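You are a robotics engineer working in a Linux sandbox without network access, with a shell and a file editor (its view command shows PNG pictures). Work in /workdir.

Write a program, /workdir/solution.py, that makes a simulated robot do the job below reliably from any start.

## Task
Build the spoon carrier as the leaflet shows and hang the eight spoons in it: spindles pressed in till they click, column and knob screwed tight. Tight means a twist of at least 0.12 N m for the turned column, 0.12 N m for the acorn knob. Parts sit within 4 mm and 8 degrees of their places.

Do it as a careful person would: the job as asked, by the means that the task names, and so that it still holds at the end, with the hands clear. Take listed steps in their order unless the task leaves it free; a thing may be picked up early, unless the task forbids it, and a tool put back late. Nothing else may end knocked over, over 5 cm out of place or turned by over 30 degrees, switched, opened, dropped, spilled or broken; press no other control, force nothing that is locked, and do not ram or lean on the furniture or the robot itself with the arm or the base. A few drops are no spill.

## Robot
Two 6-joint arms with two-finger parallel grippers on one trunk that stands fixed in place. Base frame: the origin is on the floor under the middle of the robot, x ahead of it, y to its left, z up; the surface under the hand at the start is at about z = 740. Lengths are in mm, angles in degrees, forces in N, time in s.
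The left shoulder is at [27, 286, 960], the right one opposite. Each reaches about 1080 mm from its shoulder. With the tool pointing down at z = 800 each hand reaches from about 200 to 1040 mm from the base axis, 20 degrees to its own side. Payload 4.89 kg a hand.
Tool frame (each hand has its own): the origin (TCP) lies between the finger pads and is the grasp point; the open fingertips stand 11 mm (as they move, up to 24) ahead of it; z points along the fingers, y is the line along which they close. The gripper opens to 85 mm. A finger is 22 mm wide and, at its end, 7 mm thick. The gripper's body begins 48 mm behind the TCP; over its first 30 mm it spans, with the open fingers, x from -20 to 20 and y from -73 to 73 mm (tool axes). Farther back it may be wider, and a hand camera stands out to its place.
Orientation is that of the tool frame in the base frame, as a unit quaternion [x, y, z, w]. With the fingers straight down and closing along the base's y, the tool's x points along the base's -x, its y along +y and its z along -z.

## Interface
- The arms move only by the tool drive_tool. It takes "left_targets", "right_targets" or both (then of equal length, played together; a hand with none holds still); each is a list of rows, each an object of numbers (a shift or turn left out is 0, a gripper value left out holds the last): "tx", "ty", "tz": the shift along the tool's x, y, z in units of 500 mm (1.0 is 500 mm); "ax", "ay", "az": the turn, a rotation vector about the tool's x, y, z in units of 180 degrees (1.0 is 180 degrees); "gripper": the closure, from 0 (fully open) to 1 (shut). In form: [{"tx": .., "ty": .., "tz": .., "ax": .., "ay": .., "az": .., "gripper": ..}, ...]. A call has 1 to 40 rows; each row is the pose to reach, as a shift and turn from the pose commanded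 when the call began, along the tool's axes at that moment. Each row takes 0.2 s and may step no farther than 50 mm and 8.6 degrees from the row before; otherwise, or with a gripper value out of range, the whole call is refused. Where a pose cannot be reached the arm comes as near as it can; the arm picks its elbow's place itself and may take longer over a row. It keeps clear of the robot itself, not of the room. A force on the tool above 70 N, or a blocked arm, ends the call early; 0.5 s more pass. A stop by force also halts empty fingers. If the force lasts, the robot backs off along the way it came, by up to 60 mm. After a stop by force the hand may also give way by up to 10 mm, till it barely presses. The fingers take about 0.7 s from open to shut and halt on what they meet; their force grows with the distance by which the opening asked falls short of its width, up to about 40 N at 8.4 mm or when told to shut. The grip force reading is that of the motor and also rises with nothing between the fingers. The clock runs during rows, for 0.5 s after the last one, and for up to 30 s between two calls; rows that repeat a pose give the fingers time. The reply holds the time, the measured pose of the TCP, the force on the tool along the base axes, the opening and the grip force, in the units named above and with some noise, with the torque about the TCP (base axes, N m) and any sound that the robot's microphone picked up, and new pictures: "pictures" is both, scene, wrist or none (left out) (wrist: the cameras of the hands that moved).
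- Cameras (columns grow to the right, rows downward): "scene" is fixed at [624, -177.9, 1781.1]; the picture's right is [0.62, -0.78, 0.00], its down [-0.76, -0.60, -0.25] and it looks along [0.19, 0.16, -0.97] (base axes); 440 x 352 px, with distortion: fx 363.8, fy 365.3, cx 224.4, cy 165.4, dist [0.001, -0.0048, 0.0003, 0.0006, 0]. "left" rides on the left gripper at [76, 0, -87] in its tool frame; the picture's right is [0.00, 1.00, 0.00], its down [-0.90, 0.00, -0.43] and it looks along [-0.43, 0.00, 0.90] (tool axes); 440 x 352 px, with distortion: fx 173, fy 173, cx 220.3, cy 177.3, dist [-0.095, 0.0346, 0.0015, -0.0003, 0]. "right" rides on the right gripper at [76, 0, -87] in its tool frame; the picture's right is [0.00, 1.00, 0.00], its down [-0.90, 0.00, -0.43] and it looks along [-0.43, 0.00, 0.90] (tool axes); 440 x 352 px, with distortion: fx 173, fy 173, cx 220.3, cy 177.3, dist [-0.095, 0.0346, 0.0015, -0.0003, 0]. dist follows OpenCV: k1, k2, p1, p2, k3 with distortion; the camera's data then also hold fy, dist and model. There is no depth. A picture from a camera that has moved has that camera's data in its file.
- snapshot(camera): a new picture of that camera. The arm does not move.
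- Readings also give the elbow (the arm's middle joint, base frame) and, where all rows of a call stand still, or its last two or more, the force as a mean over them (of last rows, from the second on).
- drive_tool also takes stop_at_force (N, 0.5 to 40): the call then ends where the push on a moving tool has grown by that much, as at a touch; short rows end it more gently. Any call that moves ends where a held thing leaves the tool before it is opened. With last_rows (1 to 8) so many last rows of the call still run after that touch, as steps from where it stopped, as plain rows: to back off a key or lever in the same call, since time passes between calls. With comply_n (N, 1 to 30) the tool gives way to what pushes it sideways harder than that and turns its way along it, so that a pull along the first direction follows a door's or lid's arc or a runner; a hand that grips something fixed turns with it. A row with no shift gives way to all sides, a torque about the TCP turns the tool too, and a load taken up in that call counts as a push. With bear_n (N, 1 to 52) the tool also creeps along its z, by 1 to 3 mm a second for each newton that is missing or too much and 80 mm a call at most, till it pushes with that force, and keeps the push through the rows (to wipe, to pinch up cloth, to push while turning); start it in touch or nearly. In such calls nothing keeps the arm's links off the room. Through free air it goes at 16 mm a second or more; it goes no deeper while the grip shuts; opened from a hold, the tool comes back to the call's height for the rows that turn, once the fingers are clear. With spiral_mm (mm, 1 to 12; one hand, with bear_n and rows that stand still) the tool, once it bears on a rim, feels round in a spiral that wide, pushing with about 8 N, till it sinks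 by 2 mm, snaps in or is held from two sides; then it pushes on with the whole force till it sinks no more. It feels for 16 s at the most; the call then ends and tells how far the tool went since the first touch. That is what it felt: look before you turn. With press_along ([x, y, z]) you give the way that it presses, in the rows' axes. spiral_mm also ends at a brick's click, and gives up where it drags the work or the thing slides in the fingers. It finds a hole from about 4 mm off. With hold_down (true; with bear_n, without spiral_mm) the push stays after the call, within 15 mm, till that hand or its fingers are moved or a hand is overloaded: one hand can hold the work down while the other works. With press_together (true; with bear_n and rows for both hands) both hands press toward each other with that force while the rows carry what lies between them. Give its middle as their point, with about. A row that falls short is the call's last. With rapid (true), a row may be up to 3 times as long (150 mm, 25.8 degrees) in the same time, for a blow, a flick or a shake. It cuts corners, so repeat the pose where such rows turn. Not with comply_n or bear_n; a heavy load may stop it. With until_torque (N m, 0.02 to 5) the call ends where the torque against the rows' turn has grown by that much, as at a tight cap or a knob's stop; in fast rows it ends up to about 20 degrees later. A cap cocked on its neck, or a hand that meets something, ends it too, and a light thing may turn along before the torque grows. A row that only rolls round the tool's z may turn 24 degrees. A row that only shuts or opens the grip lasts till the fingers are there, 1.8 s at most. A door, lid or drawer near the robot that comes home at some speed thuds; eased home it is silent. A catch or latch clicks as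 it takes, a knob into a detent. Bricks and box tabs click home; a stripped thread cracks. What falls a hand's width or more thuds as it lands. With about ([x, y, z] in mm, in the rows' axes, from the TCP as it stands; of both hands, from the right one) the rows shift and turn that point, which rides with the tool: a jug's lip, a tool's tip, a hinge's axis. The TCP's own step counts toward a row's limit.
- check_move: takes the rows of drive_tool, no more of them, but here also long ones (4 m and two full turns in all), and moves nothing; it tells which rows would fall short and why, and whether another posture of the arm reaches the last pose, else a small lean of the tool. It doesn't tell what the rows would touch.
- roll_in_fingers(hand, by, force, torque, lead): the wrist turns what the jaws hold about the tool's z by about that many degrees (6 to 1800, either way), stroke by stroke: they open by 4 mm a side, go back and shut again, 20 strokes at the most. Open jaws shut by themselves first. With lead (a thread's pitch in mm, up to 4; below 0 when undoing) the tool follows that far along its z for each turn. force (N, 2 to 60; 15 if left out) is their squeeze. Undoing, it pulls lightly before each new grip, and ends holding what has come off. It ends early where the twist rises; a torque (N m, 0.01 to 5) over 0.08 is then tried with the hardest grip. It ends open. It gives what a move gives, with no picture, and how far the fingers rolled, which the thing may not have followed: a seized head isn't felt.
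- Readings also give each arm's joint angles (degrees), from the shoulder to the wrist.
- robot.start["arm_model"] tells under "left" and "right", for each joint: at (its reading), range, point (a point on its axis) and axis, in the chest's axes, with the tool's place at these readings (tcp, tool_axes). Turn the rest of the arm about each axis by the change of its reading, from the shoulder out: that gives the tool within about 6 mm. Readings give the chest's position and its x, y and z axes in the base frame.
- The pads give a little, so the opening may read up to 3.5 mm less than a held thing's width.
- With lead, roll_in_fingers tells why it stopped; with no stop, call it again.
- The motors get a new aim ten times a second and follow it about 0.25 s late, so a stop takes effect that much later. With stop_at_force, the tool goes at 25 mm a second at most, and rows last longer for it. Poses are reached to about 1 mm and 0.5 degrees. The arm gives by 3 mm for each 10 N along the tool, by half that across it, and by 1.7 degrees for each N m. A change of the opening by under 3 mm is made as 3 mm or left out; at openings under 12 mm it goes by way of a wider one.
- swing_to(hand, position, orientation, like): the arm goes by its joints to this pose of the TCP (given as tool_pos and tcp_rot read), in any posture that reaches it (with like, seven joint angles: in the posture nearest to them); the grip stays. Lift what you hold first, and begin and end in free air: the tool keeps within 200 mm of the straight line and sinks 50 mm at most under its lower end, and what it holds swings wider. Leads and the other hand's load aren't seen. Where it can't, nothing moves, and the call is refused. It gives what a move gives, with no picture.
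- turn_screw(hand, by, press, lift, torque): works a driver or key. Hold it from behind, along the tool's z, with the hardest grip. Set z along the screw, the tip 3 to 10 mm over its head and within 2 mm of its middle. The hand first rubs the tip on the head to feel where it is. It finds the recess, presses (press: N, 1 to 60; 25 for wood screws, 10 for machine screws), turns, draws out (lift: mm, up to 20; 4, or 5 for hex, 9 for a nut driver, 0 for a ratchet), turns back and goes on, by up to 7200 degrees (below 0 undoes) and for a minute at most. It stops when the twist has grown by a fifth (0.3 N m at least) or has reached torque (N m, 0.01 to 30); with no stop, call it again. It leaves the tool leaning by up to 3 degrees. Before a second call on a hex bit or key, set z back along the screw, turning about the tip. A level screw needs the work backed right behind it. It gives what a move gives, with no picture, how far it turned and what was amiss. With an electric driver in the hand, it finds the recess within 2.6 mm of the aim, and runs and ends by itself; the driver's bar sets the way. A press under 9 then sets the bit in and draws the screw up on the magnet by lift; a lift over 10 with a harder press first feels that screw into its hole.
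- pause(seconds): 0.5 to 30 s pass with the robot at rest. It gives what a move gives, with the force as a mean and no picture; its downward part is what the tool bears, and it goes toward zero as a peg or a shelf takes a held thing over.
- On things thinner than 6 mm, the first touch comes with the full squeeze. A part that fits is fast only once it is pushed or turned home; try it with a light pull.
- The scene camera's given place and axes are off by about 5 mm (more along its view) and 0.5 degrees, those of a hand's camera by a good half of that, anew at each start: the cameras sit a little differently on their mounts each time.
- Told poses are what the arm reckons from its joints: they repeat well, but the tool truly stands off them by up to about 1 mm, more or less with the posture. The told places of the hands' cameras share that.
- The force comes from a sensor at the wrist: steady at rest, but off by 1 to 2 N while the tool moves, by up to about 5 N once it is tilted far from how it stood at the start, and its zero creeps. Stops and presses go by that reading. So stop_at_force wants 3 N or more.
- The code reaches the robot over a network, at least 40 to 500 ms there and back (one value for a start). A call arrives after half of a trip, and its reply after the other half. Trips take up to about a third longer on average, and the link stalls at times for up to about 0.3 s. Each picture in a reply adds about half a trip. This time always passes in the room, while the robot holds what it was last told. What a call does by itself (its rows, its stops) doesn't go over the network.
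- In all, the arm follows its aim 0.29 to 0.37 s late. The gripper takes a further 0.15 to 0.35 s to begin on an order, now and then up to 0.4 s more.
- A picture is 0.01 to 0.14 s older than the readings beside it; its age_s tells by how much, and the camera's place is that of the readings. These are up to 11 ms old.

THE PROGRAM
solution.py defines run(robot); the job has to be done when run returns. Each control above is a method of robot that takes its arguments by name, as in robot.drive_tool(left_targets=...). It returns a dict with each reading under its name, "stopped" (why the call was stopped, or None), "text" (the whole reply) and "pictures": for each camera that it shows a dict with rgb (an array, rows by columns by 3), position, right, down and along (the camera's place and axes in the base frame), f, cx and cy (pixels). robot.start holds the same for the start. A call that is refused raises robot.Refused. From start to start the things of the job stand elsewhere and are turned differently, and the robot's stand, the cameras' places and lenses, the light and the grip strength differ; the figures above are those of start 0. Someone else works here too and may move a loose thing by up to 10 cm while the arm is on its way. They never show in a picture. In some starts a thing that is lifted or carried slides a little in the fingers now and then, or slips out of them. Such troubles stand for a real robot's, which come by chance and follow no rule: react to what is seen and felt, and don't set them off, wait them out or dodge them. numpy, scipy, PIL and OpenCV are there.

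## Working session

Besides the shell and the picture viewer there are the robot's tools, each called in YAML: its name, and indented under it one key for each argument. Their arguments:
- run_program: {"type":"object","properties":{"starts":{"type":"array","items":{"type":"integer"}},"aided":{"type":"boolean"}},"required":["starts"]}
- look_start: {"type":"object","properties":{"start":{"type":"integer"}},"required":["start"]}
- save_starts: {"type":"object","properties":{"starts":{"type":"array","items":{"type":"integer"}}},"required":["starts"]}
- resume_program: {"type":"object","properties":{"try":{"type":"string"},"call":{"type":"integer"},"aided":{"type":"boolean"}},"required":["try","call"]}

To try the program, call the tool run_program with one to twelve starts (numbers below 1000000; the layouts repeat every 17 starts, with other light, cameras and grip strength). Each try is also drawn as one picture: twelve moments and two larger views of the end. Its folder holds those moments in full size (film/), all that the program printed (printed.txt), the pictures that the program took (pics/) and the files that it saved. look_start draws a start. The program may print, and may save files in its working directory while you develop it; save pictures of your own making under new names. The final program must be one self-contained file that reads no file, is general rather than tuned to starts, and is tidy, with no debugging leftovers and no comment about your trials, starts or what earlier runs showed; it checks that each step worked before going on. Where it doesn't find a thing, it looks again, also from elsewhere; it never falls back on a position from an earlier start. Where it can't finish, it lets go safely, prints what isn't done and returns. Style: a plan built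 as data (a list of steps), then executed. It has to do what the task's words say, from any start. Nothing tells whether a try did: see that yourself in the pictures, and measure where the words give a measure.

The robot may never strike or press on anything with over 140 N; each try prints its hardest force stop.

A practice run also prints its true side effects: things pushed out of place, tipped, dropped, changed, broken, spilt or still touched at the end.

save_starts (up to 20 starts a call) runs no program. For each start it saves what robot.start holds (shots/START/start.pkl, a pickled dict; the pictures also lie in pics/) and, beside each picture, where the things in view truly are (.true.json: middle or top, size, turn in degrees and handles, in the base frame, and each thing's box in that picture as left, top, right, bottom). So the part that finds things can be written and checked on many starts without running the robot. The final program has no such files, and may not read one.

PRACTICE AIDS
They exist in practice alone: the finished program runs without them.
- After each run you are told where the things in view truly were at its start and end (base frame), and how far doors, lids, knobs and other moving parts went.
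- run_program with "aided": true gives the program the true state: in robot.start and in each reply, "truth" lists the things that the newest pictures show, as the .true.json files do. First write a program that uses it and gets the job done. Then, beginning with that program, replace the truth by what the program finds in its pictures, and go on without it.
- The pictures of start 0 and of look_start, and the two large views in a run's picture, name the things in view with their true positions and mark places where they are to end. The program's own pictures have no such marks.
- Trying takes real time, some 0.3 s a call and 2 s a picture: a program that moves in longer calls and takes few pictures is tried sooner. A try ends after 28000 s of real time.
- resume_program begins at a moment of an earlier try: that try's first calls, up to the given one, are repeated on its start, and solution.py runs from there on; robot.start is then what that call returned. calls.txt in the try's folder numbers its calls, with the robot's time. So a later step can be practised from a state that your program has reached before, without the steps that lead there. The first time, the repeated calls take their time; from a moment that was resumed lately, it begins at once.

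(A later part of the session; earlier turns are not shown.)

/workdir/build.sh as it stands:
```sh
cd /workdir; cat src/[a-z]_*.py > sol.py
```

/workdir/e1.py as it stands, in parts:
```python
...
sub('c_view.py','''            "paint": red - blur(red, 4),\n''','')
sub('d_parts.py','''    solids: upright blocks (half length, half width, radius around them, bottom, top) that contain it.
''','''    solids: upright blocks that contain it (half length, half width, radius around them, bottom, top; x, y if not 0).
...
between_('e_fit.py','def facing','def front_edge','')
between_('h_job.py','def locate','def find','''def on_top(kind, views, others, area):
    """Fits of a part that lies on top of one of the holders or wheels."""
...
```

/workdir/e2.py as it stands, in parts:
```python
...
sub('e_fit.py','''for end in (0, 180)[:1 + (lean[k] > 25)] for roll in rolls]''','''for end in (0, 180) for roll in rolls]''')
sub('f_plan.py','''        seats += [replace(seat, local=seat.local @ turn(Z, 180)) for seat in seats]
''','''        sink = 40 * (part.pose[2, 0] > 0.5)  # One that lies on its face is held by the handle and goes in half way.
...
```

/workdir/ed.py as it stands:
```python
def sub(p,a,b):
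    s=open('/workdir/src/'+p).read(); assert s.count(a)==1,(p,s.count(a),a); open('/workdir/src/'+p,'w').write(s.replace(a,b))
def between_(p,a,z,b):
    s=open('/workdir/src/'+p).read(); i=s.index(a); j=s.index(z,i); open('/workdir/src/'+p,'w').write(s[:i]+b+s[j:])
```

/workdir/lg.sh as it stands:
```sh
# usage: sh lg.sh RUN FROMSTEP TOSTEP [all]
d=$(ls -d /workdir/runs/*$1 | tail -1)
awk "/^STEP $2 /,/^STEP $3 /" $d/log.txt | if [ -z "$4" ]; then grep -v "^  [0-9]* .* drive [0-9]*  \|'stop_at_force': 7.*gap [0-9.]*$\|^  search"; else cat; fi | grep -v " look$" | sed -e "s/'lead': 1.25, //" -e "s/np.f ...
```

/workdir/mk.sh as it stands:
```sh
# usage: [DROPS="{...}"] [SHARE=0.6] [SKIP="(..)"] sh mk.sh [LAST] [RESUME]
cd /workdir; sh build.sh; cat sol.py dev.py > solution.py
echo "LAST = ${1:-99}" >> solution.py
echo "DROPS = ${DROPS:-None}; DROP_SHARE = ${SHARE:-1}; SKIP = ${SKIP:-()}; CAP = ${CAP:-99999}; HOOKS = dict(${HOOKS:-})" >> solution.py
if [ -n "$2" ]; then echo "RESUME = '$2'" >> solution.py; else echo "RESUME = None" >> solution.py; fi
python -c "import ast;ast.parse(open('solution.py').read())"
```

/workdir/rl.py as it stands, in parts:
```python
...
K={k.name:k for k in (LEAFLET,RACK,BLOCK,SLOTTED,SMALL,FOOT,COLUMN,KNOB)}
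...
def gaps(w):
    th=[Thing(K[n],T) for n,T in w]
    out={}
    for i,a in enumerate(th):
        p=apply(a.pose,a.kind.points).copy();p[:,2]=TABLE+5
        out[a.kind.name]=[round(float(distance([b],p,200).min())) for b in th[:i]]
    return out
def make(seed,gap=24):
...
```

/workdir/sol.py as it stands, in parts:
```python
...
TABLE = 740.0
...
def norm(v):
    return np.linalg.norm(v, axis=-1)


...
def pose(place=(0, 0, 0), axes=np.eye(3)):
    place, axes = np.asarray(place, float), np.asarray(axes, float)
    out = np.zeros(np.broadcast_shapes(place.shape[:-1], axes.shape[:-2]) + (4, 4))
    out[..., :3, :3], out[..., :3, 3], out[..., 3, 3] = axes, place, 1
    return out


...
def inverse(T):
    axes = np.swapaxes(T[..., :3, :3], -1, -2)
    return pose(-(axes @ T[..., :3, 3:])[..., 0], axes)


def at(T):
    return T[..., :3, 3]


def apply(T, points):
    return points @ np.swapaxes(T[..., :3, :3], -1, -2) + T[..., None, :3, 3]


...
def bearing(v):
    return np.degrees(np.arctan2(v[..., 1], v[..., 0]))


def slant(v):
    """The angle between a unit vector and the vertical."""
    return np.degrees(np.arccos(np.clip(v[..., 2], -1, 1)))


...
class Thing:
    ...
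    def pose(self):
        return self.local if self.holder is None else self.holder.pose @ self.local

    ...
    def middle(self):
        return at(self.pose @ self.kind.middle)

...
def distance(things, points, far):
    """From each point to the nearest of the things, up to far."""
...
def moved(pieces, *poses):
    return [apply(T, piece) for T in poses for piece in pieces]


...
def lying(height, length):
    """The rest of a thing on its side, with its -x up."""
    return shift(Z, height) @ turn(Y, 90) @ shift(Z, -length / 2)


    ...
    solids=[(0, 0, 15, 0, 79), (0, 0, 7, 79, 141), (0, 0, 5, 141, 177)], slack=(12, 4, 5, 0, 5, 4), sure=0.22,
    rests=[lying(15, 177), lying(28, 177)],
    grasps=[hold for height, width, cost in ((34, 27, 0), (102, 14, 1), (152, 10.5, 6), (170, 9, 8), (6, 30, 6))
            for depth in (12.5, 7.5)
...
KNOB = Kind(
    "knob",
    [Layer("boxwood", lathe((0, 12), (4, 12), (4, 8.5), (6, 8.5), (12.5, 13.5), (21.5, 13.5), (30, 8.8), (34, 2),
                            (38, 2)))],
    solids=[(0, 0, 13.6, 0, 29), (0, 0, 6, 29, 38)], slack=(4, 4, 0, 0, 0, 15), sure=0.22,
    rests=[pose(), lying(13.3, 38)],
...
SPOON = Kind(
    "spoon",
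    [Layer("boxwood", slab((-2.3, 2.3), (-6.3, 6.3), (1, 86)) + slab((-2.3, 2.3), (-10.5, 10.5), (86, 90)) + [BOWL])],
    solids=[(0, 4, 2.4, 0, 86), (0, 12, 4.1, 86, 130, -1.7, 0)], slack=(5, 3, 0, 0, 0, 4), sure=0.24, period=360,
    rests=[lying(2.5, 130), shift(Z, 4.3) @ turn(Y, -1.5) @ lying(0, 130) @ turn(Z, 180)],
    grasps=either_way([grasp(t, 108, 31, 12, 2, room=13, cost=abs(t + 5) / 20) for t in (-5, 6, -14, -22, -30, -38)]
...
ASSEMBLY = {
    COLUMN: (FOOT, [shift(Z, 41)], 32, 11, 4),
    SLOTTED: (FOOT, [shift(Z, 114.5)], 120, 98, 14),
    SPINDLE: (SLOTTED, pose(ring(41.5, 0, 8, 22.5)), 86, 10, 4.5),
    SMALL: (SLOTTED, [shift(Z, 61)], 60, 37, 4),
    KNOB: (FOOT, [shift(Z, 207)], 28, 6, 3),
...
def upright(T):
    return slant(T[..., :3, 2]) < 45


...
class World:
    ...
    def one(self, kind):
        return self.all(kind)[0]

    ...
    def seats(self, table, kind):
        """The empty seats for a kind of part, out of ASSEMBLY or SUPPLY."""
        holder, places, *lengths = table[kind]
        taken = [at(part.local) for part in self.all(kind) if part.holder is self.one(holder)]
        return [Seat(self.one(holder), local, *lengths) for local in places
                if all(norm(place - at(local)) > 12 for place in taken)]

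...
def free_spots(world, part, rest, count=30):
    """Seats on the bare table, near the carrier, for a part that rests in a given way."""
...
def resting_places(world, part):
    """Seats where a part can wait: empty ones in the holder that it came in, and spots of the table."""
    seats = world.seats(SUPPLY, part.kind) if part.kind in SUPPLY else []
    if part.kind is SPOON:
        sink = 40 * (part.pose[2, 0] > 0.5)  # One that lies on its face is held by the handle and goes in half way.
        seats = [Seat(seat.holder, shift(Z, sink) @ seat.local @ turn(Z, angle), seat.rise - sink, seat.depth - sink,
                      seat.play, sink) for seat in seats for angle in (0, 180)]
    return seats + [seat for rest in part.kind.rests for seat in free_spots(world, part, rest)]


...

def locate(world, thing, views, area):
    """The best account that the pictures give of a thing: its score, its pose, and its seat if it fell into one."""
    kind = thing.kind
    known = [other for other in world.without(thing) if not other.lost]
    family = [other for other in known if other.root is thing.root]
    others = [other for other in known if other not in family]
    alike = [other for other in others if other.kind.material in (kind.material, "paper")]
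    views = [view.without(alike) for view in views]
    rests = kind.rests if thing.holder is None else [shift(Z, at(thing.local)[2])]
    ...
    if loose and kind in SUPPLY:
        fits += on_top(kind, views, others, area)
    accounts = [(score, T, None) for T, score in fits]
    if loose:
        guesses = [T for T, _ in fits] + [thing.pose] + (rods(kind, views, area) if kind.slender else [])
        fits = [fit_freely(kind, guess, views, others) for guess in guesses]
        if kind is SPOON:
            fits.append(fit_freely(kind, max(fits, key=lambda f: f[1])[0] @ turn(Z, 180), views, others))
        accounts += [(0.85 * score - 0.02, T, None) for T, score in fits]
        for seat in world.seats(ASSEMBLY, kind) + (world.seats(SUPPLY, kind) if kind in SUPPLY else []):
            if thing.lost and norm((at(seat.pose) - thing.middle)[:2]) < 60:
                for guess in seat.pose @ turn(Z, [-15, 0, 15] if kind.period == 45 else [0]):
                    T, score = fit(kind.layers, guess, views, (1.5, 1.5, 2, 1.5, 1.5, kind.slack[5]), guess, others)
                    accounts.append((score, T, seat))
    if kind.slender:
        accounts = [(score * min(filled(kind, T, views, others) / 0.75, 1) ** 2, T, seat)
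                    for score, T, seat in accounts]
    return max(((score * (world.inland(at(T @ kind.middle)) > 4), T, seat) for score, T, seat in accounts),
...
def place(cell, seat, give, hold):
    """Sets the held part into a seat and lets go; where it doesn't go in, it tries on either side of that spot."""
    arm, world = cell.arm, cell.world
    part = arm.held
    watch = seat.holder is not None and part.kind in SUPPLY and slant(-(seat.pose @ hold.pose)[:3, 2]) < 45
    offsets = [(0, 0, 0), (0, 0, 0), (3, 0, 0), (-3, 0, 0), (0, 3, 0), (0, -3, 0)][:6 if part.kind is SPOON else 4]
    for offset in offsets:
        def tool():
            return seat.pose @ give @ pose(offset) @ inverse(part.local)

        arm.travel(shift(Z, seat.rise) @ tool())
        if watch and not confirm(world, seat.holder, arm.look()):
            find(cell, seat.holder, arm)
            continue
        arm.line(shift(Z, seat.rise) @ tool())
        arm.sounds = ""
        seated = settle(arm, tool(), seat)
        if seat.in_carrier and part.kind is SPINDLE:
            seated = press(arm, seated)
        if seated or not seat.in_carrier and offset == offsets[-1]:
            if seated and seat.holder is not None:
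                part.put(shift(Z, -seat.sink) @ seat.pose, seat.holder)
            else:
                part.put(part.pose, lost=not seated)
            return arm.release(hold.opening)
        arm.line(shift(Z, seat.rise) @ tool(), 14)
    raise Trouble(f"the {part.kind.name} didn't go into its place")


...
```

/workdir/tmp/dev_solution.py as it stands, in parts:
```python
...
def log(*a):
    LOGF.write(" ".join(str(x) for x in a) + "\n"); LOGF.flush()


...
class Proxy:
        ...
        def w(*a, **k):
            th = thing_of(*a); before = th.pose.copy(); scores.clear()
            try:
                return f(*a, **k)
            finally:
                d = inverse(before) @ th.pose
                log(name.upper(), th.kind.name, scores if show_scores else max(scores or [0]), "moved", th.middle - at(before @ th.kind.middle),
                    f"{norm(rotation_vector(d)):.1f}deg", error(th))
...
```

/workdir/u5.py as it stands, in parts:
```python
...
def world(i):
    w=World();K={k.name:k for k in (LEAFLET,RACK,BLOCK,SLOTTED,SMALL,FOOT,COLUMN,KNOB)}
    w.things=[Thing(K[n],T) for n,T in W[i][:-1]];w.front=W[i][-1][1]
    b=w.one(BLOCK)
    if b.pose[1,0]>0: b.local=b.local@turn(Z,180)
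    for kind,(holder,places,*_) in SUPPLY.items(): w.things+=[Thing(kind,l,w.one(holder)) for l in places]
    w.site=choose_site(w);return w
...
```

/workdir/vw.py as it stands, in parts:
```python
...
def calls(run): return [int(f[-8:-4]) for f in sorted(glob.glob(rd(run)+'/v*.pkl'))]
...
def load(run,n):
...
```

```bash
cd /workdir; cat > tmp/q2.py <<'E'
import glob,re,numpy as np,collections
out=collections.defaultdict(list)
for f in sorted(glob.glob('runs/0[3-4]*/log.txt')):
    if f<'runs/032': continue
    for l in open(f):
        m=re.match(r'FIND (knob|foot|column|slotted wheel|small wheel|spoon|spindle) ([\d.]+) moved.*deg err \[([^\]]*)\] tilt (\d+)/(\d+)(.*)',l)
        if m:
            e=np.array(m.group(3).split(),float);a,b=int(m.group(4)),int(m.group(5))
            out[m.group(1)].append((f[5:-8],float(m.group(2)),e.tolist(),a,b,m.group(6)[:12]))
for k,v in out.items():
    bad=[x for x in v if np.linalg.norm(x[2])>4 or min(abs(x[3]-x[4]),abs(180-x[3]-x[4]))>7]
    print(k,len(v),'median err',np.median([np.linalg.norm(x[2]) for x in v]).round(1),len(bad))
    for x in bad[-12:]: print('   ',x)
E
python tmp/q2.py
```

```text
foot 272 median err 1.1 3
    ('032_start88', 0.0, [-0.4, 0.2, -7.3], 0, 0, '')
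    ('040_start5031', 0.27, [-15.2, -84.3, 0.0], 0, 0, '')
    ('049_start148', 0.29, [9.4, 72.6, 0.0], 0, 0, '')
knob 174 median err 1.3 20
    ('041_start124', 0.23, [548.3, 660.5, 746.0], 0, 125, '')
    ('041_start124', 0.2, [547.1, 660.2, 750.5], 2, 125, '')
    ('041_start124', 0.22, [548.2, 659.5, 745.9], 2, 125, '')
    ('041_start124', 0.22, [547.4, 659.2, 746.0], 0, 125, '')
    ('041_start124', 0.2, [547.5, 660.1, 746.0], 0, 125, '')
    ('041_start129', 0.28, [598.8, -397.2, 855.1], 53, 90, '')
    ('041_start129', 0.33, [729.6, -498.4, 915.2], 71, 90, '')
    ('041_start129', 0.3, [729.6, -498.4, 915.2], 71, 90, '')
    ('041_start129', 0.31, [729.6, -498.4, 915.2], 71, 90, '')
    ('041_start129', 0.28, [602.3, -391.4, 870.5], 116, 90, '')
    ('049_start112', 0.45, [0.6, 1.8, 5.4], 15, 0, '')
    ('049_start112', 0.38, [0.3, 2.7, -1.5], 22, 0, '')
column 134 median err 1.4 1
    ('040_start5012', 0.24, [-3.7, 2.3, 0.0], 3, 0, '')
slotted wheel 525 median err 1.2 5
    ('034_start115', 0.51, [1.1, 55.3, 0.0], 0, 0, ' dyaw -0.7')
    ('041_start128', 0.29, [1.3, 2.5, 10.2], 8, 172, ' dyaw 20.8')
    ('041_start128', 0.29, [0.4, 3.3, -2.0], 0, 172, ' dyaw -22.3')
    ('041_start128', 0.28, [0.9, 1.1, 11.1], 7, 172, ' dyaw -21.4')
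    ('041_start128', 0.29, [0.7, 0.7, 12.2], 7, 172, ' dyaw -21.8')
spindle 343 median err 36.1 195
    ('034_start117', 0.55, [54.9, -12.7, -18.0], 90, 0, '')
    ('034_start117', 0.5, [-52.6, -144.1, -34.0], 90, 0, '')
    ('034_start117', 0.57, [241.6, -77.7, -34.0], 90, 0, '')
    ('034_start117', 0.48, [361.8, 245.0, -143.0], 90, 0, '')
    ('034_start117', 0.56, [113.3, 150.7, -143.0], 90, 0, '')
    ('034_start118', 0.41, [-15.0, -27.5, -18.0], 90, 0, '')
    ('034_start118', 0.5, [279.2, 8.2, -34.0], 90, 0, '')
    ('040_start5061', 0.5, [35.5, 123.4, -143.0], 90, 0, '')
    ('040_start5061', 0.47, [35.7, 123.0, -143.0], 90, 0, '')
    ('040_start5061', 0.48, [52.4, 294.0, -143.0], 90, 0, '')
    ('049_start156', 0.48, [134.3, 105.3, -98.6], 0, 0, '')
    ('049_start156', 0.49, [133.0, 105.5, -98.2], 1, 0, '')
small wheel 97 median err 1.2 1
    ('049_start153', 0.51, [-41.8, -30.2, 0.0], 0, 0, ' dyaw 2.2')
spoon 177 median err 2.2 29
    ('032_start88', 0.21, [0.7, 3.2, -7.4], 85, 89, ' yaw -83,141')
    ('032_start91', 0.28, [2.1, -3.9, 0.0], 90, 89, ' yaw -132,-8')
    ('032_start94', 0.47, [-3.9, 3.1, 0.5], 5, 0, ' yaw -179,-7')
    ('033_start100', 0.66, [0.6, 4.4, 0.2], 0, 0, ' yaw -17,0/-')
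    ('033_start100', 0.65, [-0.4, 4.4, 0.2], 0, 0, ' yaw -17,0/-')
    ('033_start104', 0.44, [0.7, 4.5, 0.2], 0, 1, ' yaw 19,0/-6')
    ('033_start104', 0.53, [2.7, 3.5, -1.5], 90, 89, ' yaw 82,82/-')
    ('033_start106', 0.55, [3.7, 2.0, 2.8], 10, 0, ' yaw 163,-16')
    ('033_start97', 0.51, [3.7, -0.4, -1.5], 90, 89, ' yaw 19,19/-')
    ('033_start99', 0.67, [13.1, -15.9, 0.2], 0, 1, ' yaw 32,0/-7')
    ('033_start99', 0.6, [1.2, 11.1, 2.4], 13, 0, ' yaw 13,-82/')
    ('033_start99', 0.73, [0.3, 9.5, 1.8], 10, 0, ' yaw 13,-68/')
```

```bash
cd /workdir; export OMP_NUM_THREADS=1; cat > tmp/e.py <<'E'
from ed import *
sub('h_job.py','''        accounts += [(0.85 * score - 0.02, T, None) for T, score in fits]
''','''        for T, score in fits:
            # A knob or wheel hardly stands askew unless it leans on something.
            askew = upright(T) and not kind.slender and distance(others, apply(T, kind.points), 8).min() == 8
            accounts.append(((0.6 if askew else 0.85) * score - 0.02, T, None))
'''.replace('askew =','unlikely =').replace('if askew','if unlikely'))
sub('h_job.py','''    offsets = [(0, 0, 0), (0, 0, 0), (3, 0, 0), (-3, 0, 0), (0, 3, 0), (0, -3, 0)][:6 if part.kind is SPOON else 4]
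    for offset in offsets:
        def tool():
            return seat.pose @ give @ pose(offset) @ inverse(part.local)
''','''    offsets = [(0, 0), (0, 0), (3.5, 0), (-3.5, 0)] + [(0, 3.5), (0, -3.5), (7, 0), (-7, 0)] * (part.kind is SPOON)
    for offset in offsets:
        def tool():
            return seat.pose @ give @ pose((*offset, 0)) @ inverse(part.local)
''')
E
python tmp/e.py; sh build.sh; awk 'length>120' sol.py; awk '/^STEP 14 /,/^STEP 15/' runs/049_start112/log.txt | grep "look\|FIND" | head -24 | tr '\n' ' ' | cut -c1-900; cat > tmp/q.py <<'E'
from vw import *
cs=[c for c in calls('049_start112') if 334<c<405];print(cs)
for ns in (cs[:2],[c for c in cs if c>390][:2]):
    vs=[load('049_start112',n)[0] for n in ns];w=load('049_start112',ns[0])[1];k=w.one(KNOB)
    s,T,_=locate(w,k,vs,np.repeat(k.middle[:2],2)+(-140,140,-140,140));print(ns,s,at(T@KNOB.middle),slant(T[:3,2]),[t['centre'] for t in vs[0].truth if 'knob' in t['name']])
E
python tmp/q.py; sh lg.sh 049_start148 1 4 | grep -v TEXT | cut -c1-170 | head -70
```

```text
  338 look   340 look FIND knob 0.45 moved [0.9 2.5 5.4] 15.4deg err [0.6 1.8 5.4] tilt 15/0   342 look   344 look FIND slotted wheel 0.66 moved [-0.8 -0.3  0. ] 1.8deg err [-0.8 -0.   0.5] tilt 0/0 dyaw 0.2   346 look   395 look   397 look FIND knob 0.38 moved [ 1.1  2.4 -6.4] 21.6deg err [ 0.3  2.7 -1.5] tilt 22/0   399 look   401 look FIND slotted wheel 0.72 moved [-1.9  3.9  0. ] 1.6deg err [-0.7  0.8  0.5] tilt 0/0 dyaw -0.2   403 look   415 look 
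[338, 340, 342, 344, 346, 395, 397, 399, 401, 403]
[338, 340] 0.36132243305444717 [770.7 176.7 764.3] 15.49764092806285 [[770.0, 175.0, 759.0]]
[395, 397] 0.2984346929192543 [771.2 277.6 757.6] 20.899388870150485 [[771.0, 275.0, 759.0]]
STEP 1 set the foot where both hands reach it call 20 cpu 12
 locate foot [886.8 66.4 766. ] tilt 0 0.57 
FIND foot 0.57 moved [ 0.6 -1.4 0. ] 0.0deg err [ 0.8 -1.6 0. ] tilt 0/0
PICK foot right grasp 4 [886.8 66.4 766. ] -> [692. 24. 740.] None
CONFIRM foot [0.56] moved [0.1 1.8 0. ] 0.0deg err [0.9 0.3 0. ] tilt 0/0
 35 80s r drive 11 {sf4} [692.9 24.7 786.3] lean15 F [-0.3 -0.5 -4.7] Tz0.00 gap 39.2 STOP 10 : force
SETTLE True [ 0.2 0.3 -0.3]
STEP 2 stand the knob ready call 37 cpu 13
 locate knob [ 980.7 -101.1 753.3] tilt 90 0.38 
FIND knob 0.39 moved [0. 0. 0.] 0.1deg err [ 0.7 -0.1 0.3] tilt 90/90
PICK knob right grasp 27 [ 980.7 -101.1 753.3] -> [845. 81. 753.3] None
CONFIRM knob [0.38] err [ 0.7 -0.1 0.3] tilt 90/90
 54 140s r drive 11 {sf4} [840.4 98.6 770.1] lean15 F [ 0.8 -0.5 1.8] Tz0.01 gap 25.9 STOP 10 : force
SETTLE True [-0.1 -0.1 -0.1]
 locate knob [842.3 100.4 753.3] tilt 90 0.51 
FIND knob 0.52 moved [-2.8 0.5 0.1] 15.3deg err [ 0.3 0.4 -0.7] tilt 90/90
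PICK knob left grasp 5 [842.3 100.4 753.3] -> [895. 75. 740.] None
CONFIRM knob [0.57] err [ 0.3 0.4 -0.7] tilt 90/90
 71 183s l drive 11 {sf4} [882.5 78. 770.6] lean46 F [-2.3 1.5 2.1] Tz0.01 gap 26.5 STOP 10 : force
SETTLE True [ 0.7 -0.5 1.2]
STEP 3 screw the column tight onto the foot call 73 cpu 41
 locate column [1059.1 304. 756.5] tilt 90 0.46 
FIND column 0.46 moved [-1.6 0. 2.9] 1.4deg err [0.1 1. 1.5] tilt 90/90
PICK column left grasp 44 [1059.1 304. 756.5] -> [ 695. -136.5 768. ] None
CONFIRM column [0.41] err [0.1 1. 1.5] tilt 90/90
 89 244s l drive 11 {sf4} [ 695.4 -227.8 774.9] lean38 F [-2. 1.3 0.2] Tz0.15 gap 14.0
SETTLE False [ 0.4 -0.5 -6.9]
 94 251s l drive 11 {sf4} [ 695.2 -227.7 791.2] lean38 F [-2.1 1.5 0.6] Tz0.17 gap 0.0 STOP 5 : the held thing left the tool
TROUBLE the column slipped out of the fingers < place settle2 settle lower feel drive call
 locate column [ 641.9 -225.9 756.8] tilt 90 0.44 
 locate column [ 641.8 -226.6 756.1] tilt 89 0.42 
FIND column 0.45 moved [-53.4 -1.2 1.1] 1.4deg err [ 0.8 -0.6 1.1] tilt 89/90
 locate column [ 641.9 -226.6 755.8] tilt 90 0.45 
FIND column 0.45 moved [ 0.1 0. -0.2] 0.6deg err [ 0.9 -0.6 0.8] tilt 90/90
 locate foot [692.4 23.6 766. ] tilt 0 0.29 
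FIND foot 0.29 moved [ 0.1 -0.8 0. ] 0.4deg err [ 9.4 72.6 0. ] tilt 0/0
PICK column right grasp 4 [ 641.9 -226.6 755.8] -> [692.4 23.6 781. ] foot
CONFIRM column [0.49] err [ 0.9 -0.6 0.8] tilt 90/90
 129 330s r drive 12 {sf4} [679.3 19.9 816.4] lean58 F [ 0.5 -2.1 -0.2] Tz0.30 gap 26.5
SETTLE False [-0.2 0.5 -7.1]
 134 338s r drive 12 {sf4} [680. 19.3 816.7] lean58 F [ 0.2 -2.2 0. ] Tz0.28 gap 26.5
SETTLE False [ 0.5 -0.1 -6.8]
 139 347s r drive 12 {sf4} [682.5 20.4 816.8] lean58 F [ 0. -1.8 0.1] Tz0.24 gap 26.5
SETTLE False [ 0.2 0.1 -6.7]
 144 355s r drive 12 {sf4} [676.6 18.5 816.3] lean58 F [ 0.4 -1.7 0.2] Tz0.26 gap 26.5
SETTLE False [-0. 0. -7.2]
TROUBLE the column didn't go into its place < screw_on mount carry place
 149 368s r drive 11 {sf4} [ 808. -471.7 773.3] lean43 F [-0.7 -1. -0.2] Tz-0.02 gap 26.5
SETTLE False [ 0.4 0.6 -6.5]
 154 376s r drive 11 {sf4} [ 807.1 -472.4 773.1] lean43 F [-1. -1.6 -0.3] Tz-0.05 gap 26.5
SETTLE False [-0.5 -0.1 -6.7]
 159 384s r drive 11 {sf4} [ 809.1 -470.7 772.1] lean43 F [-1.4 -1.3 2.6] Tz-0.05 gap 26.5
SETTLE False [ 0.4 0.5 -5.1]
 164 392s r drive 11 {sf4} [ 806.5 -472.3 775.1] lean43 F [-1. -0.9 0. ] Tz-0.03 gap 25.9
SETTLE False [-0.1 1. -7.3]
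 locate column [ 840.5 -502.1 754.9] tilt 90 0.38 
FIND column 0.38 moved [-3.4 -2.1 -8.2] 29.9deg err [ 1.5 -0.1 -0.1] tilt 90/90
 locate column [ 840.3 -502.2 755.2] tilt 91 0.41 
FIND column 0.41 moved [-0.2 -0.1 0.4] 0.6deg err [ 1.3 -0.2 0.2] tilt 91/90
 locate foot [683.8 -49.8 766. ] tilt 0 0.52 
 locate foot [683.9 -49.7 766. ] tilt 0 0.55 
FIND foot 0.55 moved [ -8.6 -73.3 0. ] 0.0deg err [ 0.9 -0.7 0. ] tilt 0/0
 locate foot [683.6 -49.6 766. ] tilt 0 0.57 
FIND foot 0.57 moved [-0.2 0.1 0. ] 0.0deg err [ 0.6 -0.6 0. ] tilt 0/0
PICK foot right grasp 0 [683.6 -49.6 766. ] -> [692. 24. 740.] None
CONFIRM foot [0.57] moved [0. 0.3 0. ] 0.0deg err [ 0.7 -0.3 0. ] tilt 0/0
TROUBLE the foot slipped out of the fingers < carry pick2 pick line arrive drive call
 locate foot [682.4 -49.5 766. ] tilt 0 0.54 
FIND foot 0.54 moved [-1. -0.2 7.4] 0.2deg err [0.4 0.5 0. ] tilt 0/0
 locate foot [681.7 -49.6 766. ] tilt 0 0.57 
```

```bash
cd /workdir; export OMP_NUM_THREADS=1; cat > tmp/e.py <<'E'
from ed import *
sub('h_job.py','''            unlikely = upright(T) and not kind.slender and distance(others, apply(T, kind.points), 8).min() == 8
''','''            unlikely = upright(T) and upright(kind.rests[0]) and distance(others, apply(T, kind.points), 9).min() > 8
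''')
sub('f_plan.py','''    return seats + [seat for rest in part.kind.rests for seat in free_spots(world, part, rest)]
''','''    rests = [rest for rest in part.kind.rests if at(rest)[2] < 20]
    return seats + [seat for rest in rests for seat in free_spots(world, part, rest)]
''')
sub('d_parts.py','''    rests=[lying(15, 177), lying(28, 177)],
''','''    rests=[lying(15, 177), lying(28, 177)],  # On the table, or across one of the discs.
''')
E
python tmp/e.py; sh build.sh; awk 'length>120' sol.py; python tmp/q.py; cat fake.py | tail -40; (for i in 0 1 2 3 4 5 6 7 8; do python fake.py $i; done > tmp/f0.txt 2>&1 & for i in 9 10 11 12 13 14 15 16; do python fake.py $i; done > tmp/f1.txt 2>&1; wait) &
sleep 500; cut -c1-330 tmp/f0.txt tmp/f1.txt
```

```text
[338, 340, 342, 344, 346, 395, 397, 399, 401, 403]
[338, 340] 0.35740622878074646 [769.7 175.4 759. ] 8.537736462515939e-07 [[770.0, 175.0, 759.0]]
[395, 397] 0.29047014296054835 [770.5 273.1 747.2] 160.3440353617021 [[771.0, 275.0, 759.0]]
        h='left' if 'left_targets' in k else 'right';rows=k[h+'_targets'];assert len(rows)<=40
        P=np.array([s.T[h]]+[s.T[h]@pose(np.array([r['tx'],r['ty'],r['tz']])*500)@spin(np.array([r['ax'],r['ay'],r['az']])*180) for r in rows])
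        D=inverse(P[:-1])@P[1:];assert norm(at(D)).max()<48 and norm(rotation_vector(D)).max()<8.2,(norm(at(D)).max(),norm(rotation_vector(D)).max())
        s.T[h]=P[-1];s.t+=.2*len(rows)+.8
        if 'stop_at_force' in k and s.cell.arms[h].held is not None: s.T[h]=shift(Z,7)@P[-1];return s.rep(stopped='force') if len(rows)<21 or norm(at(D[-1]))<.1 else (s.T.__setitem__(h,P[-1]) or s.rep())
        if 'gripper' in rows[-1]: s.g[h]=max((1-rows[-1]['gripper'])*85,s.width)
        if 'bear_n' in k: return s.rep(heard='snap',stopped='x')
        if 'until_torque' in k: return s.rep(stopped='torque grew')
        return s.rep()
    def roll_in_fingers(s,**k): s.t+=140;return s.rep(**{'fingers rolled':720})
def dry(w,front,verbose=False):
    r=Fake();cell=Cell(r);r.cell=cell;W=cell.world;K={k.name:k for k in (LEAFLET,RACK,BLOCK,SLOTTED,SMALL,FOOT,COLUMN,KNOB)}
    W.things=[Thing(K[n],T) for n,T in w];W.front=front
    b=W.one(BLOCK)
    if b.pose[1,0]>0: b.local=b.local@turn(Z,180)
    for kind,(holder,places,*_) in SUPPLY.items(): W.things+=[Thing(kind,l,W.one(holder)) for l in places]
    class V:
        def __init__(s,arm): s.eye=at(arm.pose@pose(CAMERA));r.t+=.5;r.n+=1
    Arm.look=lambda a:V(a);sol.confirm=lambda *a:True
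    sol.locate=lambda w,t,*a:(1,t.pose,None)
    def co(arm,part,tool,hold):
        r.width=hold.width;CO(arm,part,tool,hold);r.width=0
    def tw(arm,part):
        return .2
    log=[]
    def pk(arm,m):
        c=handling(W,m.part.kind,[seat_of(m.part)],[m.part],[m.grasp],[arm.name])[0].min();c2=handling(W,m.part.kind,[m.seat],[m.part],[m.grasp],[arm.name])[0].min()
        j=[g is m.grasp for g in m.part.kind.grasps].index(True)
        log.append(f"{m.part.kind.name[:3]}{'' if m.seat.in_carrier else '>'}:{arm.name[0]}{j}/{c:.0f}/{c2:.0f}");PK(arm,m)
    sol.close_on,sol.pick,sol.twist=co,pk,tw
    t=time.time();ok=True
    for st in PLAN[1:]:
        if not attempt(cell,st): ok=False;break
    print('OK' if ok else 'FAIL',W.site[:2].round(),f'{r.t:.0f}s {r.n}pics cpu{time.time()-t:.0f}',' '.join(log),flush=True)
    return ok
CO,PK=sol.close_on,sol.pick
if __name__=='__main__':
    W=pickle.load(open('tmp/worlds.pkl','rb'))
    for i in map(int,sys.argv[1:]):
        print(i,end=' ');dry(W[i][:-1],W[i][-1][1])
0 OK [692. -16.] 2114s 69pics cpu88 sma>:l0/0/0 foo>:l4/0/0 kno>:r8/2/0 col>:l101/5/4 col:l5/0/0 slo:l0/0/0 spi:l1/0/0 spi:l0/0/0 spi:l0/0/0 spi:l0/0/0 spi:l0/0/0 spi:l1/0/0 spi:l1/0/0 spi:l3/1/2 sma:l0/0/0 kno:r0/0/0 spo:r0/3/1 spo:r2/0/3 spo:r3/3/2 spo:r6/2/2 spo:r3/0/2 spo:r8/2/2 spo:r8/2/2 spo:r3/0/2
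1 OK [692. -16.] 2070s 65pics cpu95 foo>:l4/0/0 kno>:r10/2/0 kno>:r6/0/0 col:l5/1/0 slo:l0/0/0 spi:l0/0/0 spi:l0/0/0 spi:l0/0/0 spi:l0/0/0 spi:l0/0/0 spi:l1/0/0 spi:l0/0/0 spi:l3/1/2 sma:l0/0/0 kno:r0/0/0 spo:r0/3/1 spo:r2/3/3 spo:r7/2/2 spo:r0/3/1 spo:r3/0/2 spo:r8/2/2 spo:r9/1/1 spo:r3/0/2
2 OK [692.  32.] 2033s 62pics cpu48 foo>:l0/0/0 kno>:l5/0/0 col:l4/0/0 slo:l0/0/0 spi:l0/0/0 spi:l0/0/0 spi:l0/0/0 spi:l0/0/0 spi:l0/0/0 spi:l0/0/0 spi:l0/0/0 spi:l3/1/2 sma:l0/0/0 kno:r0/0/0 spo:r0/3/2 spo:r0/3/4 spo:r6/2/3 spo:r2/0/3 spo:r8/2/2 spo:r8/2/2 spo:r9/1/1 spo:r3/0/2
3 OK [692. -16.] 2136s 69pics cpu51 sma>:l0/0/0 foo>:l5/0/0 kno>:l8/0/0 col>:l26/3/2 col:r4/0/0 slo:r0/0/0 spi:l0/0/0 spi:l0/0/0 spi:l0/0/0 spi:l0/0/0 spi:l0/0/0 spi:l0/0/0 spi:l0/0/0 spi:l3/1/2 sma:l0/0/0 kno:l0/0/0 spo:r0/3/1 spo:r2/3/3 spo:r3/0/2 spo:r6/2/2 spo:r3/0/2 spo:r8/2/2 spo:r9/1/1 spo:r3/0/2
4 OK [696.  -8.] 2039s 64pics cpu38 kno>:r24/3/2 col:l4/0/0 slo:l0/0/0 spi:l1/0/0 spi:l0/0/0 spi:l0/0/0 spi:l0/0/0 spi:l0/0/0 spi:l1/0/0 spi:l1/0/0 spi:l3/1/2 sma:l0/0/0 kno:r0/0/0 spo:r0/3/1 spo:r0/3/4 spo:r3/3/3 spo:r3/1/2 spo:r3/3/2 spo:r0/0/1 spo:l4/1/3 spo:r2/0/2
5 OK [692.  16.] 2068s 66pics cpu40 sma>:l0/0/0 foo>:l5/0/0 kno>:l8/0/0 col:l5/3/0 slo:l0/0/0 spi:l0/0/0 spi:l0/0/0 spi:l0/0/0 spi:l0/0/0 spi:l0/0/0 spi:l0/0/0 spi:l0/0/0 spi:l3/1/2 sma:l0/0/0 kno:l0/0/0 spo:r0/3/1 spo:r0/3/4 spo:r6/2/3 spo:r2/0/3 spo:r8/2/2 spo:r3/0/2 spo:r9/1/1 spo:r3/1/2
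6 OK [692. -16.] 2136s 68pics cpu57 sma>:l0/0/0 foo>:l5/1/0 kno>:l6/0/0 col>:r10/3/1 col:r4/0/0 slo:r0/1/0 spi:l1/0/0 spi:l0/0/0 spi:l0/0/0 spi:l0/0/0 spi:l0/0/0 spi:l1/0/0 spi:l1/0/0 spi:l3/1/2 sma:l0/0/0 kno:l0/0/0 spo:r0/3/1 spo:r2/0/3 spo:r3/3/2 spo:r7/2/2 spo:r3/0/2 spo:r8/2/2 spo:r9/1/1 spo:r3/0/2
7 OK [692. -16.] 2083s 66pics cpu44 sma>:l0/0/0 foo>:l0/0/0 kno>:r3/1/0 col:l4/0/0 slo:l0/0/0 spi:l1/0/0 spi:l0/0/0 spi:l0/0/0 spi:l0/0/0 spi:l0/0/0 spi:l1/0/0 spi:l1/0/0 spi:l3/1/2 sma:l0/0/0 kno:l2/1/1 spo:r0/3/1 spo:r2/0/3 spo:r7/2/2 spo:r3/0/2 spo:r6/2/2 spo:r8/2/2 spo:r3/0/2 spo:r3/0/2
9 OK [684.  88.] 2135s 70pics cpu114 col>:l4/0/0 foo>:l4/1/0 kno>:r12/3/1 kno>:r8/0/0 col:l4/0/0 slo:l0/0/0 spi:l0/0/0 spi:l0/0/0 spi:l0/0/0 spi:l0/0/0 spi:l0/0/0 spi:l1/0/0 spi:l1/0/0 spi:l3/1/2 sma:l3/1/1 kno:r0/0/0 spo:r0/3/1 spo:r0/3/1 spo:r3/0/2 spo:r8/2/2 spo:l3/0/3 spo:r9/1/1 spo:r9/1/1 spo:l3/1/2
10 OK [692.   8.] 2098s 69pics cpu78 sma>:l0/0/0 foo>:l5/0/0 kno>:l8/0/0 col>:l10/1/1 col:l4/0/0 slo:l0/0/0 spi:l0/0/0 spi:l0/0/0 spi:l0/0/0 spi:l0/0/0 spi:l0/0/0 spi:l0/0/0 spi:l0/0/0 spi:l3/1/2 sma:l0/0/0 kno:l0/0/0 spo:r0/3/1 spo:r0/3/4 spo:r6/2/3 spo:r2/0/3 spo:r8/2/2 spo:r8/2/2 spo:r3/1/2 spo:r3/1/2
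11 OK [692. -16.] 2104s 66pics cpu56 foo>:l4/0/0 kno>:l5/1/0 col>:l10/1/1 col:r4/0/0 slo:l0/0/0 spi:l0/0/0 spi:l0/0/0 spi:l0/0/0 spi:l0/0/0 spi:l0/0/0 spi:l1/0/0 spi:l0/0/0 spi:l3/1/2 sma:l0/0/0 kno:l0/0/0 spo:r0/3/1 spo:r2/0/3 spo:r3/3/2 spo:r6/2/2 spo:r3/0/2 spo:r8/2/2 spo:r9/1/1 spo:r3/0/2
12 OK [692.  24.] 2080s 65pics cpu49 foo>:l0/0/0 kno>:l22/3/2 col>:l59/3/3 col:l5/0/0 slo:l0/0/0 spi:l0/0/0 spi:l0/0/0 spi:l0/0/0 spi:l0/0/0 spi:l0/0/0 spi:l0/0/0 spi:l0/0/0 spi:l3/1/2 sma:l0/0/0 kno:l0/0/0 spo:r0/3/2 spo:r0/3/4 spo:r6/2/3 spo:r2/0/3 spo:r7/2/2 spo:r8/2/2 spo:r9/1/1 spo:r3/0/2
13 OK [692.  56.] 2090s 67pics cpu61 foo>:l0/0/0 kno>:l14/1/1 kno>:l8/0/0 col:l4/0/0 slo:l0/0/0 spi:l0/0/0 spi:l0/0/0 spi:l0/0/0 spi:l0/0/0 spi:l0/0/0 spi:l0/0/0 spi:l0/0/0 spi:l3/1/2 sma:l0/0/0 kno:l0/0/0 spo:r0/3/2 spo:r0/3/1 spo:r3/0/2 spo:r3/0/2 spo:r8/2/2 spo:l8/2/2 spo:r9/1/1 spo:r3/0/2
14 OK [684.  88.] 2094s 68pics cpu57 kno>:l8/0/0 foo>:l3/1/1 kno>:l8/0/1 col:l20/3/2 slo:l0/0/0 spi:l0/0/0 spi:l0/0/0 spi:l0/0/0 spi:l0/0/0 spi:l0/0/0 spi:l0/0/0 spi:l0/0/0 spi:l3/1/2 sma:l3/1/1 kno:l0/0/0 spo:r0/3/1 spo:r0/3/1 spo:r8/2/2 spo:r3/1/2 spo:l2/0/3 spo:r9/1/1 spo:r3/1/2 spo:l3/1/2
15 OK [692. -16.] 2083s 68pics cpu61 foo>:l0/0/0 kno>:r5/0/0 col>:r37/1/1 col:l5/0/0 slo:l0/0/0 spi:l0/0/0 spi:l0/0/0 spi:l0/0/0 spi:l0/0/0 spi:l0/0/0 spi:l0/0/0 spi:l0/0/0 spi:l3/1/2 sma:l3/1/1 kno:l0/0/0 spo:r0/3/1 spo:r2/0/3 spo:r3/3/2 spo:r3/1/2 spo:r6/2/2 spo:r3/1/2 spo:r3/3/2 spo:r2/0/2
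```

```bash
cd /workdir; export OMP_NUM_THREADS=1; cut -c1-60 tmp/f0.txt tmp/f1.txt | awk '{print $1,$2}' | tr '\n' ' '; cat > tmp/e.py <<'E'
from ed import *
between_('h_job.py','''            # A knob or wheel hardly''','''        for seat in world.seats(ASSEMBLY, kind)''','''            accounts.append(((0.85 if can_rest(kind, T, others) else 0.6) * score - 0.02, T, None))
''')
sub('h_job.py','''        for T, score in fits:
            accounts.append(((0.85 if can_rest(kind, T, others) else 0.6) * score - 0.02, T, None))
''','''        accounts += [((0.85 if can_rest(kind, T, others) else 0.6) * score - 0.02, T, None) for T, score in fits]
''')
sub('h_job.py','''def locate(world''','''def can_rest(kind, T, others):
    """Tells whether a free fit is credible: not sunk into the table, and askew only with something to lean on."""
    points = apply(T, kind.points)
    stands = upright(T) and upright(kind.rests[0])
    return points[:, 2].min() > TABLE - 7 and not (stands and distance(others, points, 9).min() > 8)


def locate(world''')
E
python tmp/e.py; sh build.sh; awk 'length>120' sol.py; python tmp/q.py; grep -n "def locate" -A32 sol.py
```

```text
0 OK 1 OK 2 OK 3 OK 4 OK 5 OK 6 OK 7 OK 8 OK 9 OK 10 OK 11 OK 12 OK 13 OK 14 OK 15 OK 16 OK [338, 340, 342, 344, 346, 395, 397, 399, 401, 403]
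[338, 340] 0.35740622878074646 [769.7 175.4 759. ] 8.537736462515939e-07 [[770.0, 175.0, 759.0]]
[395, 397] 0.2845964878797531 [770.7 277.5 759. ] 8.537736462515939e-07 [[771.0, 275.0, 759.0]]
1351:def locate(world, thing, views, area):
1352-    """The best account that the pictures give of a thing: its score, its pose, and its seat if it fell into one."""
1353-    kind = thing.kind
1354-    known = [other for other in world.without(thing) if not other.lost]
1355-    family = [other for other in known if other.root is thing.root]
1356-    others = [other for other in known if other not in family]
1357-    alike = [other for other in others if other.kind.material in (kind.material, "paper")]
1358-    views = [view.without(alike) for view in views]
1359-    rests = kind.rests if thing.holder is None else [shift(Z, at(thing.local)[2])]
1360-    fits = [search(kind, views, others, area, rests, family)]
1361-    loose = kind in ASSEMBLY and thing.holder is None
1362-    if loose and kind in SUPPLY:
1363-        fits += on_top(kind, views, others, area)
1364-    accounts = [(score, T, None) for T, score in fits]
1365-    if loose:
1366-        guesses = [T for T, _ in fits] + [thing.pose] + (rods(kind, views, area) if kind.slender else [])
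1367-        fits = [fit_freely(kind, guess, views, others) for guess in guesses]
1368-        if kind is SPOON:
1369-            fits.append(fit_freely(kind, max(fits, key=lambda f: f[1])[0] @ turn(Z, 180), views, others))
1370-        accounts += [((0.85 if can_rest(kind, T, others) else 0.6) * score - 0.02, T, None) for T, score in fits]
1371-        for seat in world.seats(ASSEMBLY, kind) + (world.seats(SUPPLY, kind) if kind in SUPPLY else []):
1372-            if thing.lost and norm((at(seat.pose) - thing.middle)[:2]) < 60:
1373-                for guess in seat.pose @ turn(Z, [-15, 0, 15] if kind.period == 45 else [0]):
1374-                    T, score = fit(kind.layers, guess, views, (1.5, 1.5, 2, 1.5, 1.5, kind.slack[5]), guess, others)
1375-                    accounts.append((score, T, seat))
1376-    if kind.slender:
1377-        accounts = [(score * min(filled(kind, T, views, others) / 0.75, 1) ** 2, T, seat)
1378-                    for score, T, seat in accounts]
1379-    return max(((score * (world.inland(at(T @ kind.middle)) > 4), T, seat) for score, T, seat in accounts),
1380-               key=lambda account: account[0])
1381-
1382-
1383-def find(cell, thing, arm=None):
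```

```bash
cd /workdir; export OMP_NUM_THREADS=1; R=$(ls runs | grep "^049\|^040" | tr '\n' ' '); set -- $R; echo $#; A=$(echo $R | cut -d' ' -f1-12); B=$(echo $R | cut -d' ' -f13-); (timeout 550 python x1.py $A > tmp/x0.txt 2>&1 & timeout 550 python x1.py $B > tmp/x1.txt 2>&1; wait); sed -e 's/\[.*//' tmp/x0.txt tmp/x1.txt
```

```text
20
040_start112 slott 0 small 1 foot 1 colum 2 knob 1 spind 1 spoon 2 
knob 0.27 True; spindle block 0.55 True; spoon 0.03 True; spindle 0.49 True; slotted wheel 0.57 True; 
040_start5012 slott 1 small 1 foot 1 colum 2 knob 1 spind 1 spoon 2 
040_start5031 slott 0 small 1 foot 1 colum 1 knob 0 spind 1 spoon 1 
040_start5061 slott 1 small 1 foot 2 colum 1 knob 1 spind 1 spoon 2 
040_start5066 slott 0 small 1 foot 1 colum 1 knob 2 spind 1 spoon 2 
040_start5089 slott 1 small 2 foot 1 colum 0 knob 1 spind 1 spoon 2 
040_start5091 slott 0 small 2 foot 1 colum 3 knob 1 spind 1 spoon 2 
040_start5096 slott 2 small 1 foot 1 colum 8 knob 1 spind 1 spoon 2 
049_start112 slott 0 small 0 foot 1 colum 1 knob 1 spind 1 spoon 1 
049_start147 slott 1 small 1 foot 1 colum 3 knob 1 spind 2 spoon 2 
049_start148 slott 2 small 1 foot 0 colum 3 knob 1 spind 2 spoon 2 
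049_start149 slott 2 small 2 foot 1 colum 4 knob 1 spind 2 spoon 2 
049_start150 slott 0 small 1 foot 1 colum 1 knob 0 spind 1 spoon 2 
knob 0.56 True; spindle block 0.68 True; spoon 0.02 True; spindle 0.51 True; slotted wheel 0.75 True; 
049_start151 slott 2 small 1 foot 1 colum 1 knob 3 spind 1 spoon 2 
049_start152 slott 1 small 1 foot 1 colum 0 knob 1 spind 1 spoon 2 
049_start153 slott 0 small 0 foot 0 colum 1 knob 1 spind 1 spoon 1 
049_start154 slott 0 small 1 foot 1 colum 1 knob 1 spind 1 spoon 1 
049_start155 slott 0 small 2 foot 1 colum 1 knob 1 spind 2 spoon 0 
049_start156 slott 1 small 1 foot 1 colum 1 knob 1 spind 1 spoon 1 
049_start157 slott 1 small 0 foot 1 colum 1 knob 1 spind 2 spoon 1 
```

```bash
cd /workdir; export OMP_NUM_THREADS=1; cat > tmp/q.py <<'E'
from rl import *
np.set_printoptions(precision=0,suppress=True)
w=make(160)
for n,T in w: print(n,at(T@K[n].middle),bearing(T[:3,0]).round(),bearing(T[:3,2]).round())
print(gaps(w))
E
python tmp/q.py
```

```text
leaflet [1128.   93.  870.] -4.0 -4.0
spoon rack [ 862. -180.  794.] -6.0 0.0
spindle block [892. 162. 748.] 89.0 0.0
slotted wheel [727. 396. 751.] 7.0 0.0
small wheel [715. 117. 751.] 19.0 0.0
foot [ 998. -264.  766.] 0.0 0.0
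column [933. 467. 755.] -45.0 -45.0
knob [ 689. -224.  753.] -160.0 -160.0
{'leaflet': [], 'spoon rack': [106], 'spindle block': [115, 99], 'slotted wheel': [200, 200, 87], 'small wheel': [200, 148, 81, 144], 'foot': [97, 30, 200, 200, 200], 'column': [117, 200, 133, 99, 200, 200], 'knob': [200, 89, 200, 200, 200, 200, 200]}
```

```bash
cd /workdir; export OMP_NUM_THREADS=1; sed -n 19,22p tmp/rl1.txt | cut -c1-100;  grep -n FAIL -A1 tmp/rl1.txt | cut -c1-100; timeout 500 python rl.py 160 161 | cut -c1-300
```

```text
159 OK [684. 136.] 2211s 83pics cpu84 sma>:l0/0/0 foo>:r0/0/0 kno>:r25/4/2 kno>:r8/0/0 col:l20/2/2 s
160 While trying to stand the knob ready: no hand gets at the knob.
While trying to stand the knob ready: no hand gets at the knob.
While trying to stand the knob ready: no hand gets at the knob.
30:FAIL [692. -16.] 35s 3pics cpu108 foo>:r4/0/0
31-161 OK [692.  64.] 2095s 69pics cpu54 col>:l5/0/0 foo>:r4/0/0 kno>:l5/2/0 col:l5/0/0 slo:l0/0/0 s
160 OK [684. -16.] 2036s 63pics cpu38 foo>:r4/0/0 kno>:r8/0/0 col:l7/1/1 slo:l0/0/0 spi:l0/0/0 spi:l0/0/0 spi:l0/0/0 spi:l0/0/0 spi:l0/0/0 spi:l1/0/0 spi:l1/0/0 spi:l3/1/2 sma:l3/1/1 kno:r0/0/0 spo:r0/3/1 spo:r2/0/3 spo:r3/3/2 spo:r3/0/2 spo:r7/2/2 spo:r8/2/2 spo:r3/0/2 spo:r2/0/2
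```

```bash
cd /workdir; export OMP_NUM_THREADS=1; mkdir -p tmp/old; cat src_old6/*.py > tmp/old/sol.py; cp rl.py fake.py tmp/old/; cat > tmp/old/q.py <<'E'
from rl import *
import sol;print(sol.__file__)
np.set_printoptions(precision=0,suppress=True)
w=make(160)
for n,T in w: print(n,at(T@K[n].middle),bearing(T[:3,0]).round(),bearing(T[:3,2]).round())
print(gaps(w));pickle.dump(w,open('tmp/w160.pkl','wb'))
E
python tmp/old/q.py
```

```text
/workdir/tmp/old/sol.py
leaflet [1128.   93.  870.] -4.0 -4.0
spoon rack [ 862. -180.  794.] -6.0 0.0
spindle block [892. 162. 748.] 89.0 0.0
slotted wheel [727. 396. 751.] 7.0 0.0
small wheel [715. 117. 751.] 19.0 0.0
foot [ 998. -264.  766.] 0.0 0.0
column [933. 467. 755.] -45.0 -45.0
knob [ 958. -158.  753.] -101.0 -101.0
{'leaflet': [], 'spoon rack': [113], 'spindle block': [115, 99], 'slotted wheel': [200, 200, 87], 'small wheel': [200, 153, 81, 144], 'foot': [97, 37, 200, 200, 200], 'column': [117, 200, 133, 99, 200, 200], 'knob': [68, 31, 180, 200, 200, 38, 200]}
```

```bash
cd /workdir; export OMP_NUM_THREADS=1; sh mk.sh; python sigcheck.py | grep -v " top$"; awk 'length>120' sol.py; python -c "import ast;ast.parse(open('solution.py').read())"; tail -60 dev.py | head -70
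```

```text
        return _call(arm, control, **o)

    def mount3(cell, kind, count=1):
        return _mount(cell, kind, count - (8 - len(cell.world.all(kind)) if kind in SUPPLY else 0))
    g["pick"], Arm.call = pick3, call3
    for st in PLAN:
        if st.action is _mount: st.action = mount3


def run(robot):
    global LOGF, CELL
    LOGF = open("log.txt", "w")
    instrument()
    CELL = cell = Cell(Proxy(robot))
    first = 0
    if DROPS: globals()["ATTEMPTS"] = 6
    if DROPS: dropper(cell, int(robot.start["left_tool_pos"][0] * 10 + robot.start["right_tool_pos"][0] * 1000))
    if RESUME:
        s = pickle.load(open(RESUME, "rb")); first = s["step"]; STATE["n"] = s["n"]
        w = cell.world; w.front, w.site = s["world"]["front"], s["world"]["site"]
        w.things = [Thing(KINDS[t[0]], t[1], None, t[3]) for t in s["world"]["things"]]
        for th, t in zip(w.things, s["world"]["things"]):
            th.holder = None if t[2] is None else cell.arms[t[2]] if isinstance(t[2], str) else w.things[t[2]]
        for h, (trim, col) in s["cams"].items(): cell.arms[h].trim, cell.arms[h].table_colour = trim, col
        cell.arm = cell.arms[s["arm"]]
    for index, step in enumerate(PLAN):
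        if index < first or index in SKIP: continue
        if index > LAST:
            try:
                globals()["CAP"] = 99999; find(cell, cell.world.carrier())
                tr = STATE["truth"]; tr = tr["things"] if isinstance(tr, dict) else tr
                print("spindles z/tilt", *[f"{t['centre'][2]:.0f}/{t['tilt']}" for t in tr if t["name"] == "turned spindle"])
                cell.use(None)
            except Trouble: pass
            print("stopped before", step.name); return
        log("STEP", index, step.name, "call", STATE["n"], f"cpu {time.process_time():.0f}")
        pickle.dump(dict(step=index, n=STATE["n"], world=dump_world(cell.world), arm=cell.arm.name,
                         cams={h: (a.trim, a.table_colour) for h, a in cell.arms.items()}), open(f"s{index:02d}.pkl", "wb"))
        if index in HOOKS:
            try: log("HOOK", HOOKS[index]); exec(HOOKS[index], globals(), dict(cell=cell, w=cell.world))
            except Trouble: pass
        try:
            with contextlib.redirect_stdout(io.StringIO()): ok = attempt(cell, step)
        except Capped:
            log("CAPPED"); print("capped in", step.name); return
        except Exception:
            log(traceback.format_exc()); print("CRASH", traceback.format_exc()[-400:]); return
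        strays = [t for t in cell.world.things if t.kind in SUPPLY and t.holder is None]
        if not ok and DROPS and strays and cell.arm.held is None:
            log("GIVEN UP ON", strays[0].kind.name); print("gave up a", strays[0].kind.name); cell.world.things.remove(strays[0]); continue
        if not ok:
            let_go(cell); print("NOT DONE", step.name); log("NOT DONE"); return
    if DROPS:
        try:
            for hand, heading in (("left", 50), ("right", -50)):
                arm = cell.use(hand)
                arm.travel(pose(at(cell.world.one(FOOT).pose) + 90 * Z) @ turn(Z, -heading) @ turn(Y, -62) @ DOWN @ shift(Z, -260) @ turn(Z, 0) @ pose(-CAMERA * (1, 1, 0)), 85); arm.look()
            cell.use(None)
        except (Trouble, Capped): pass
    log("DONE"); print("DONE", STATE["clock"])
```

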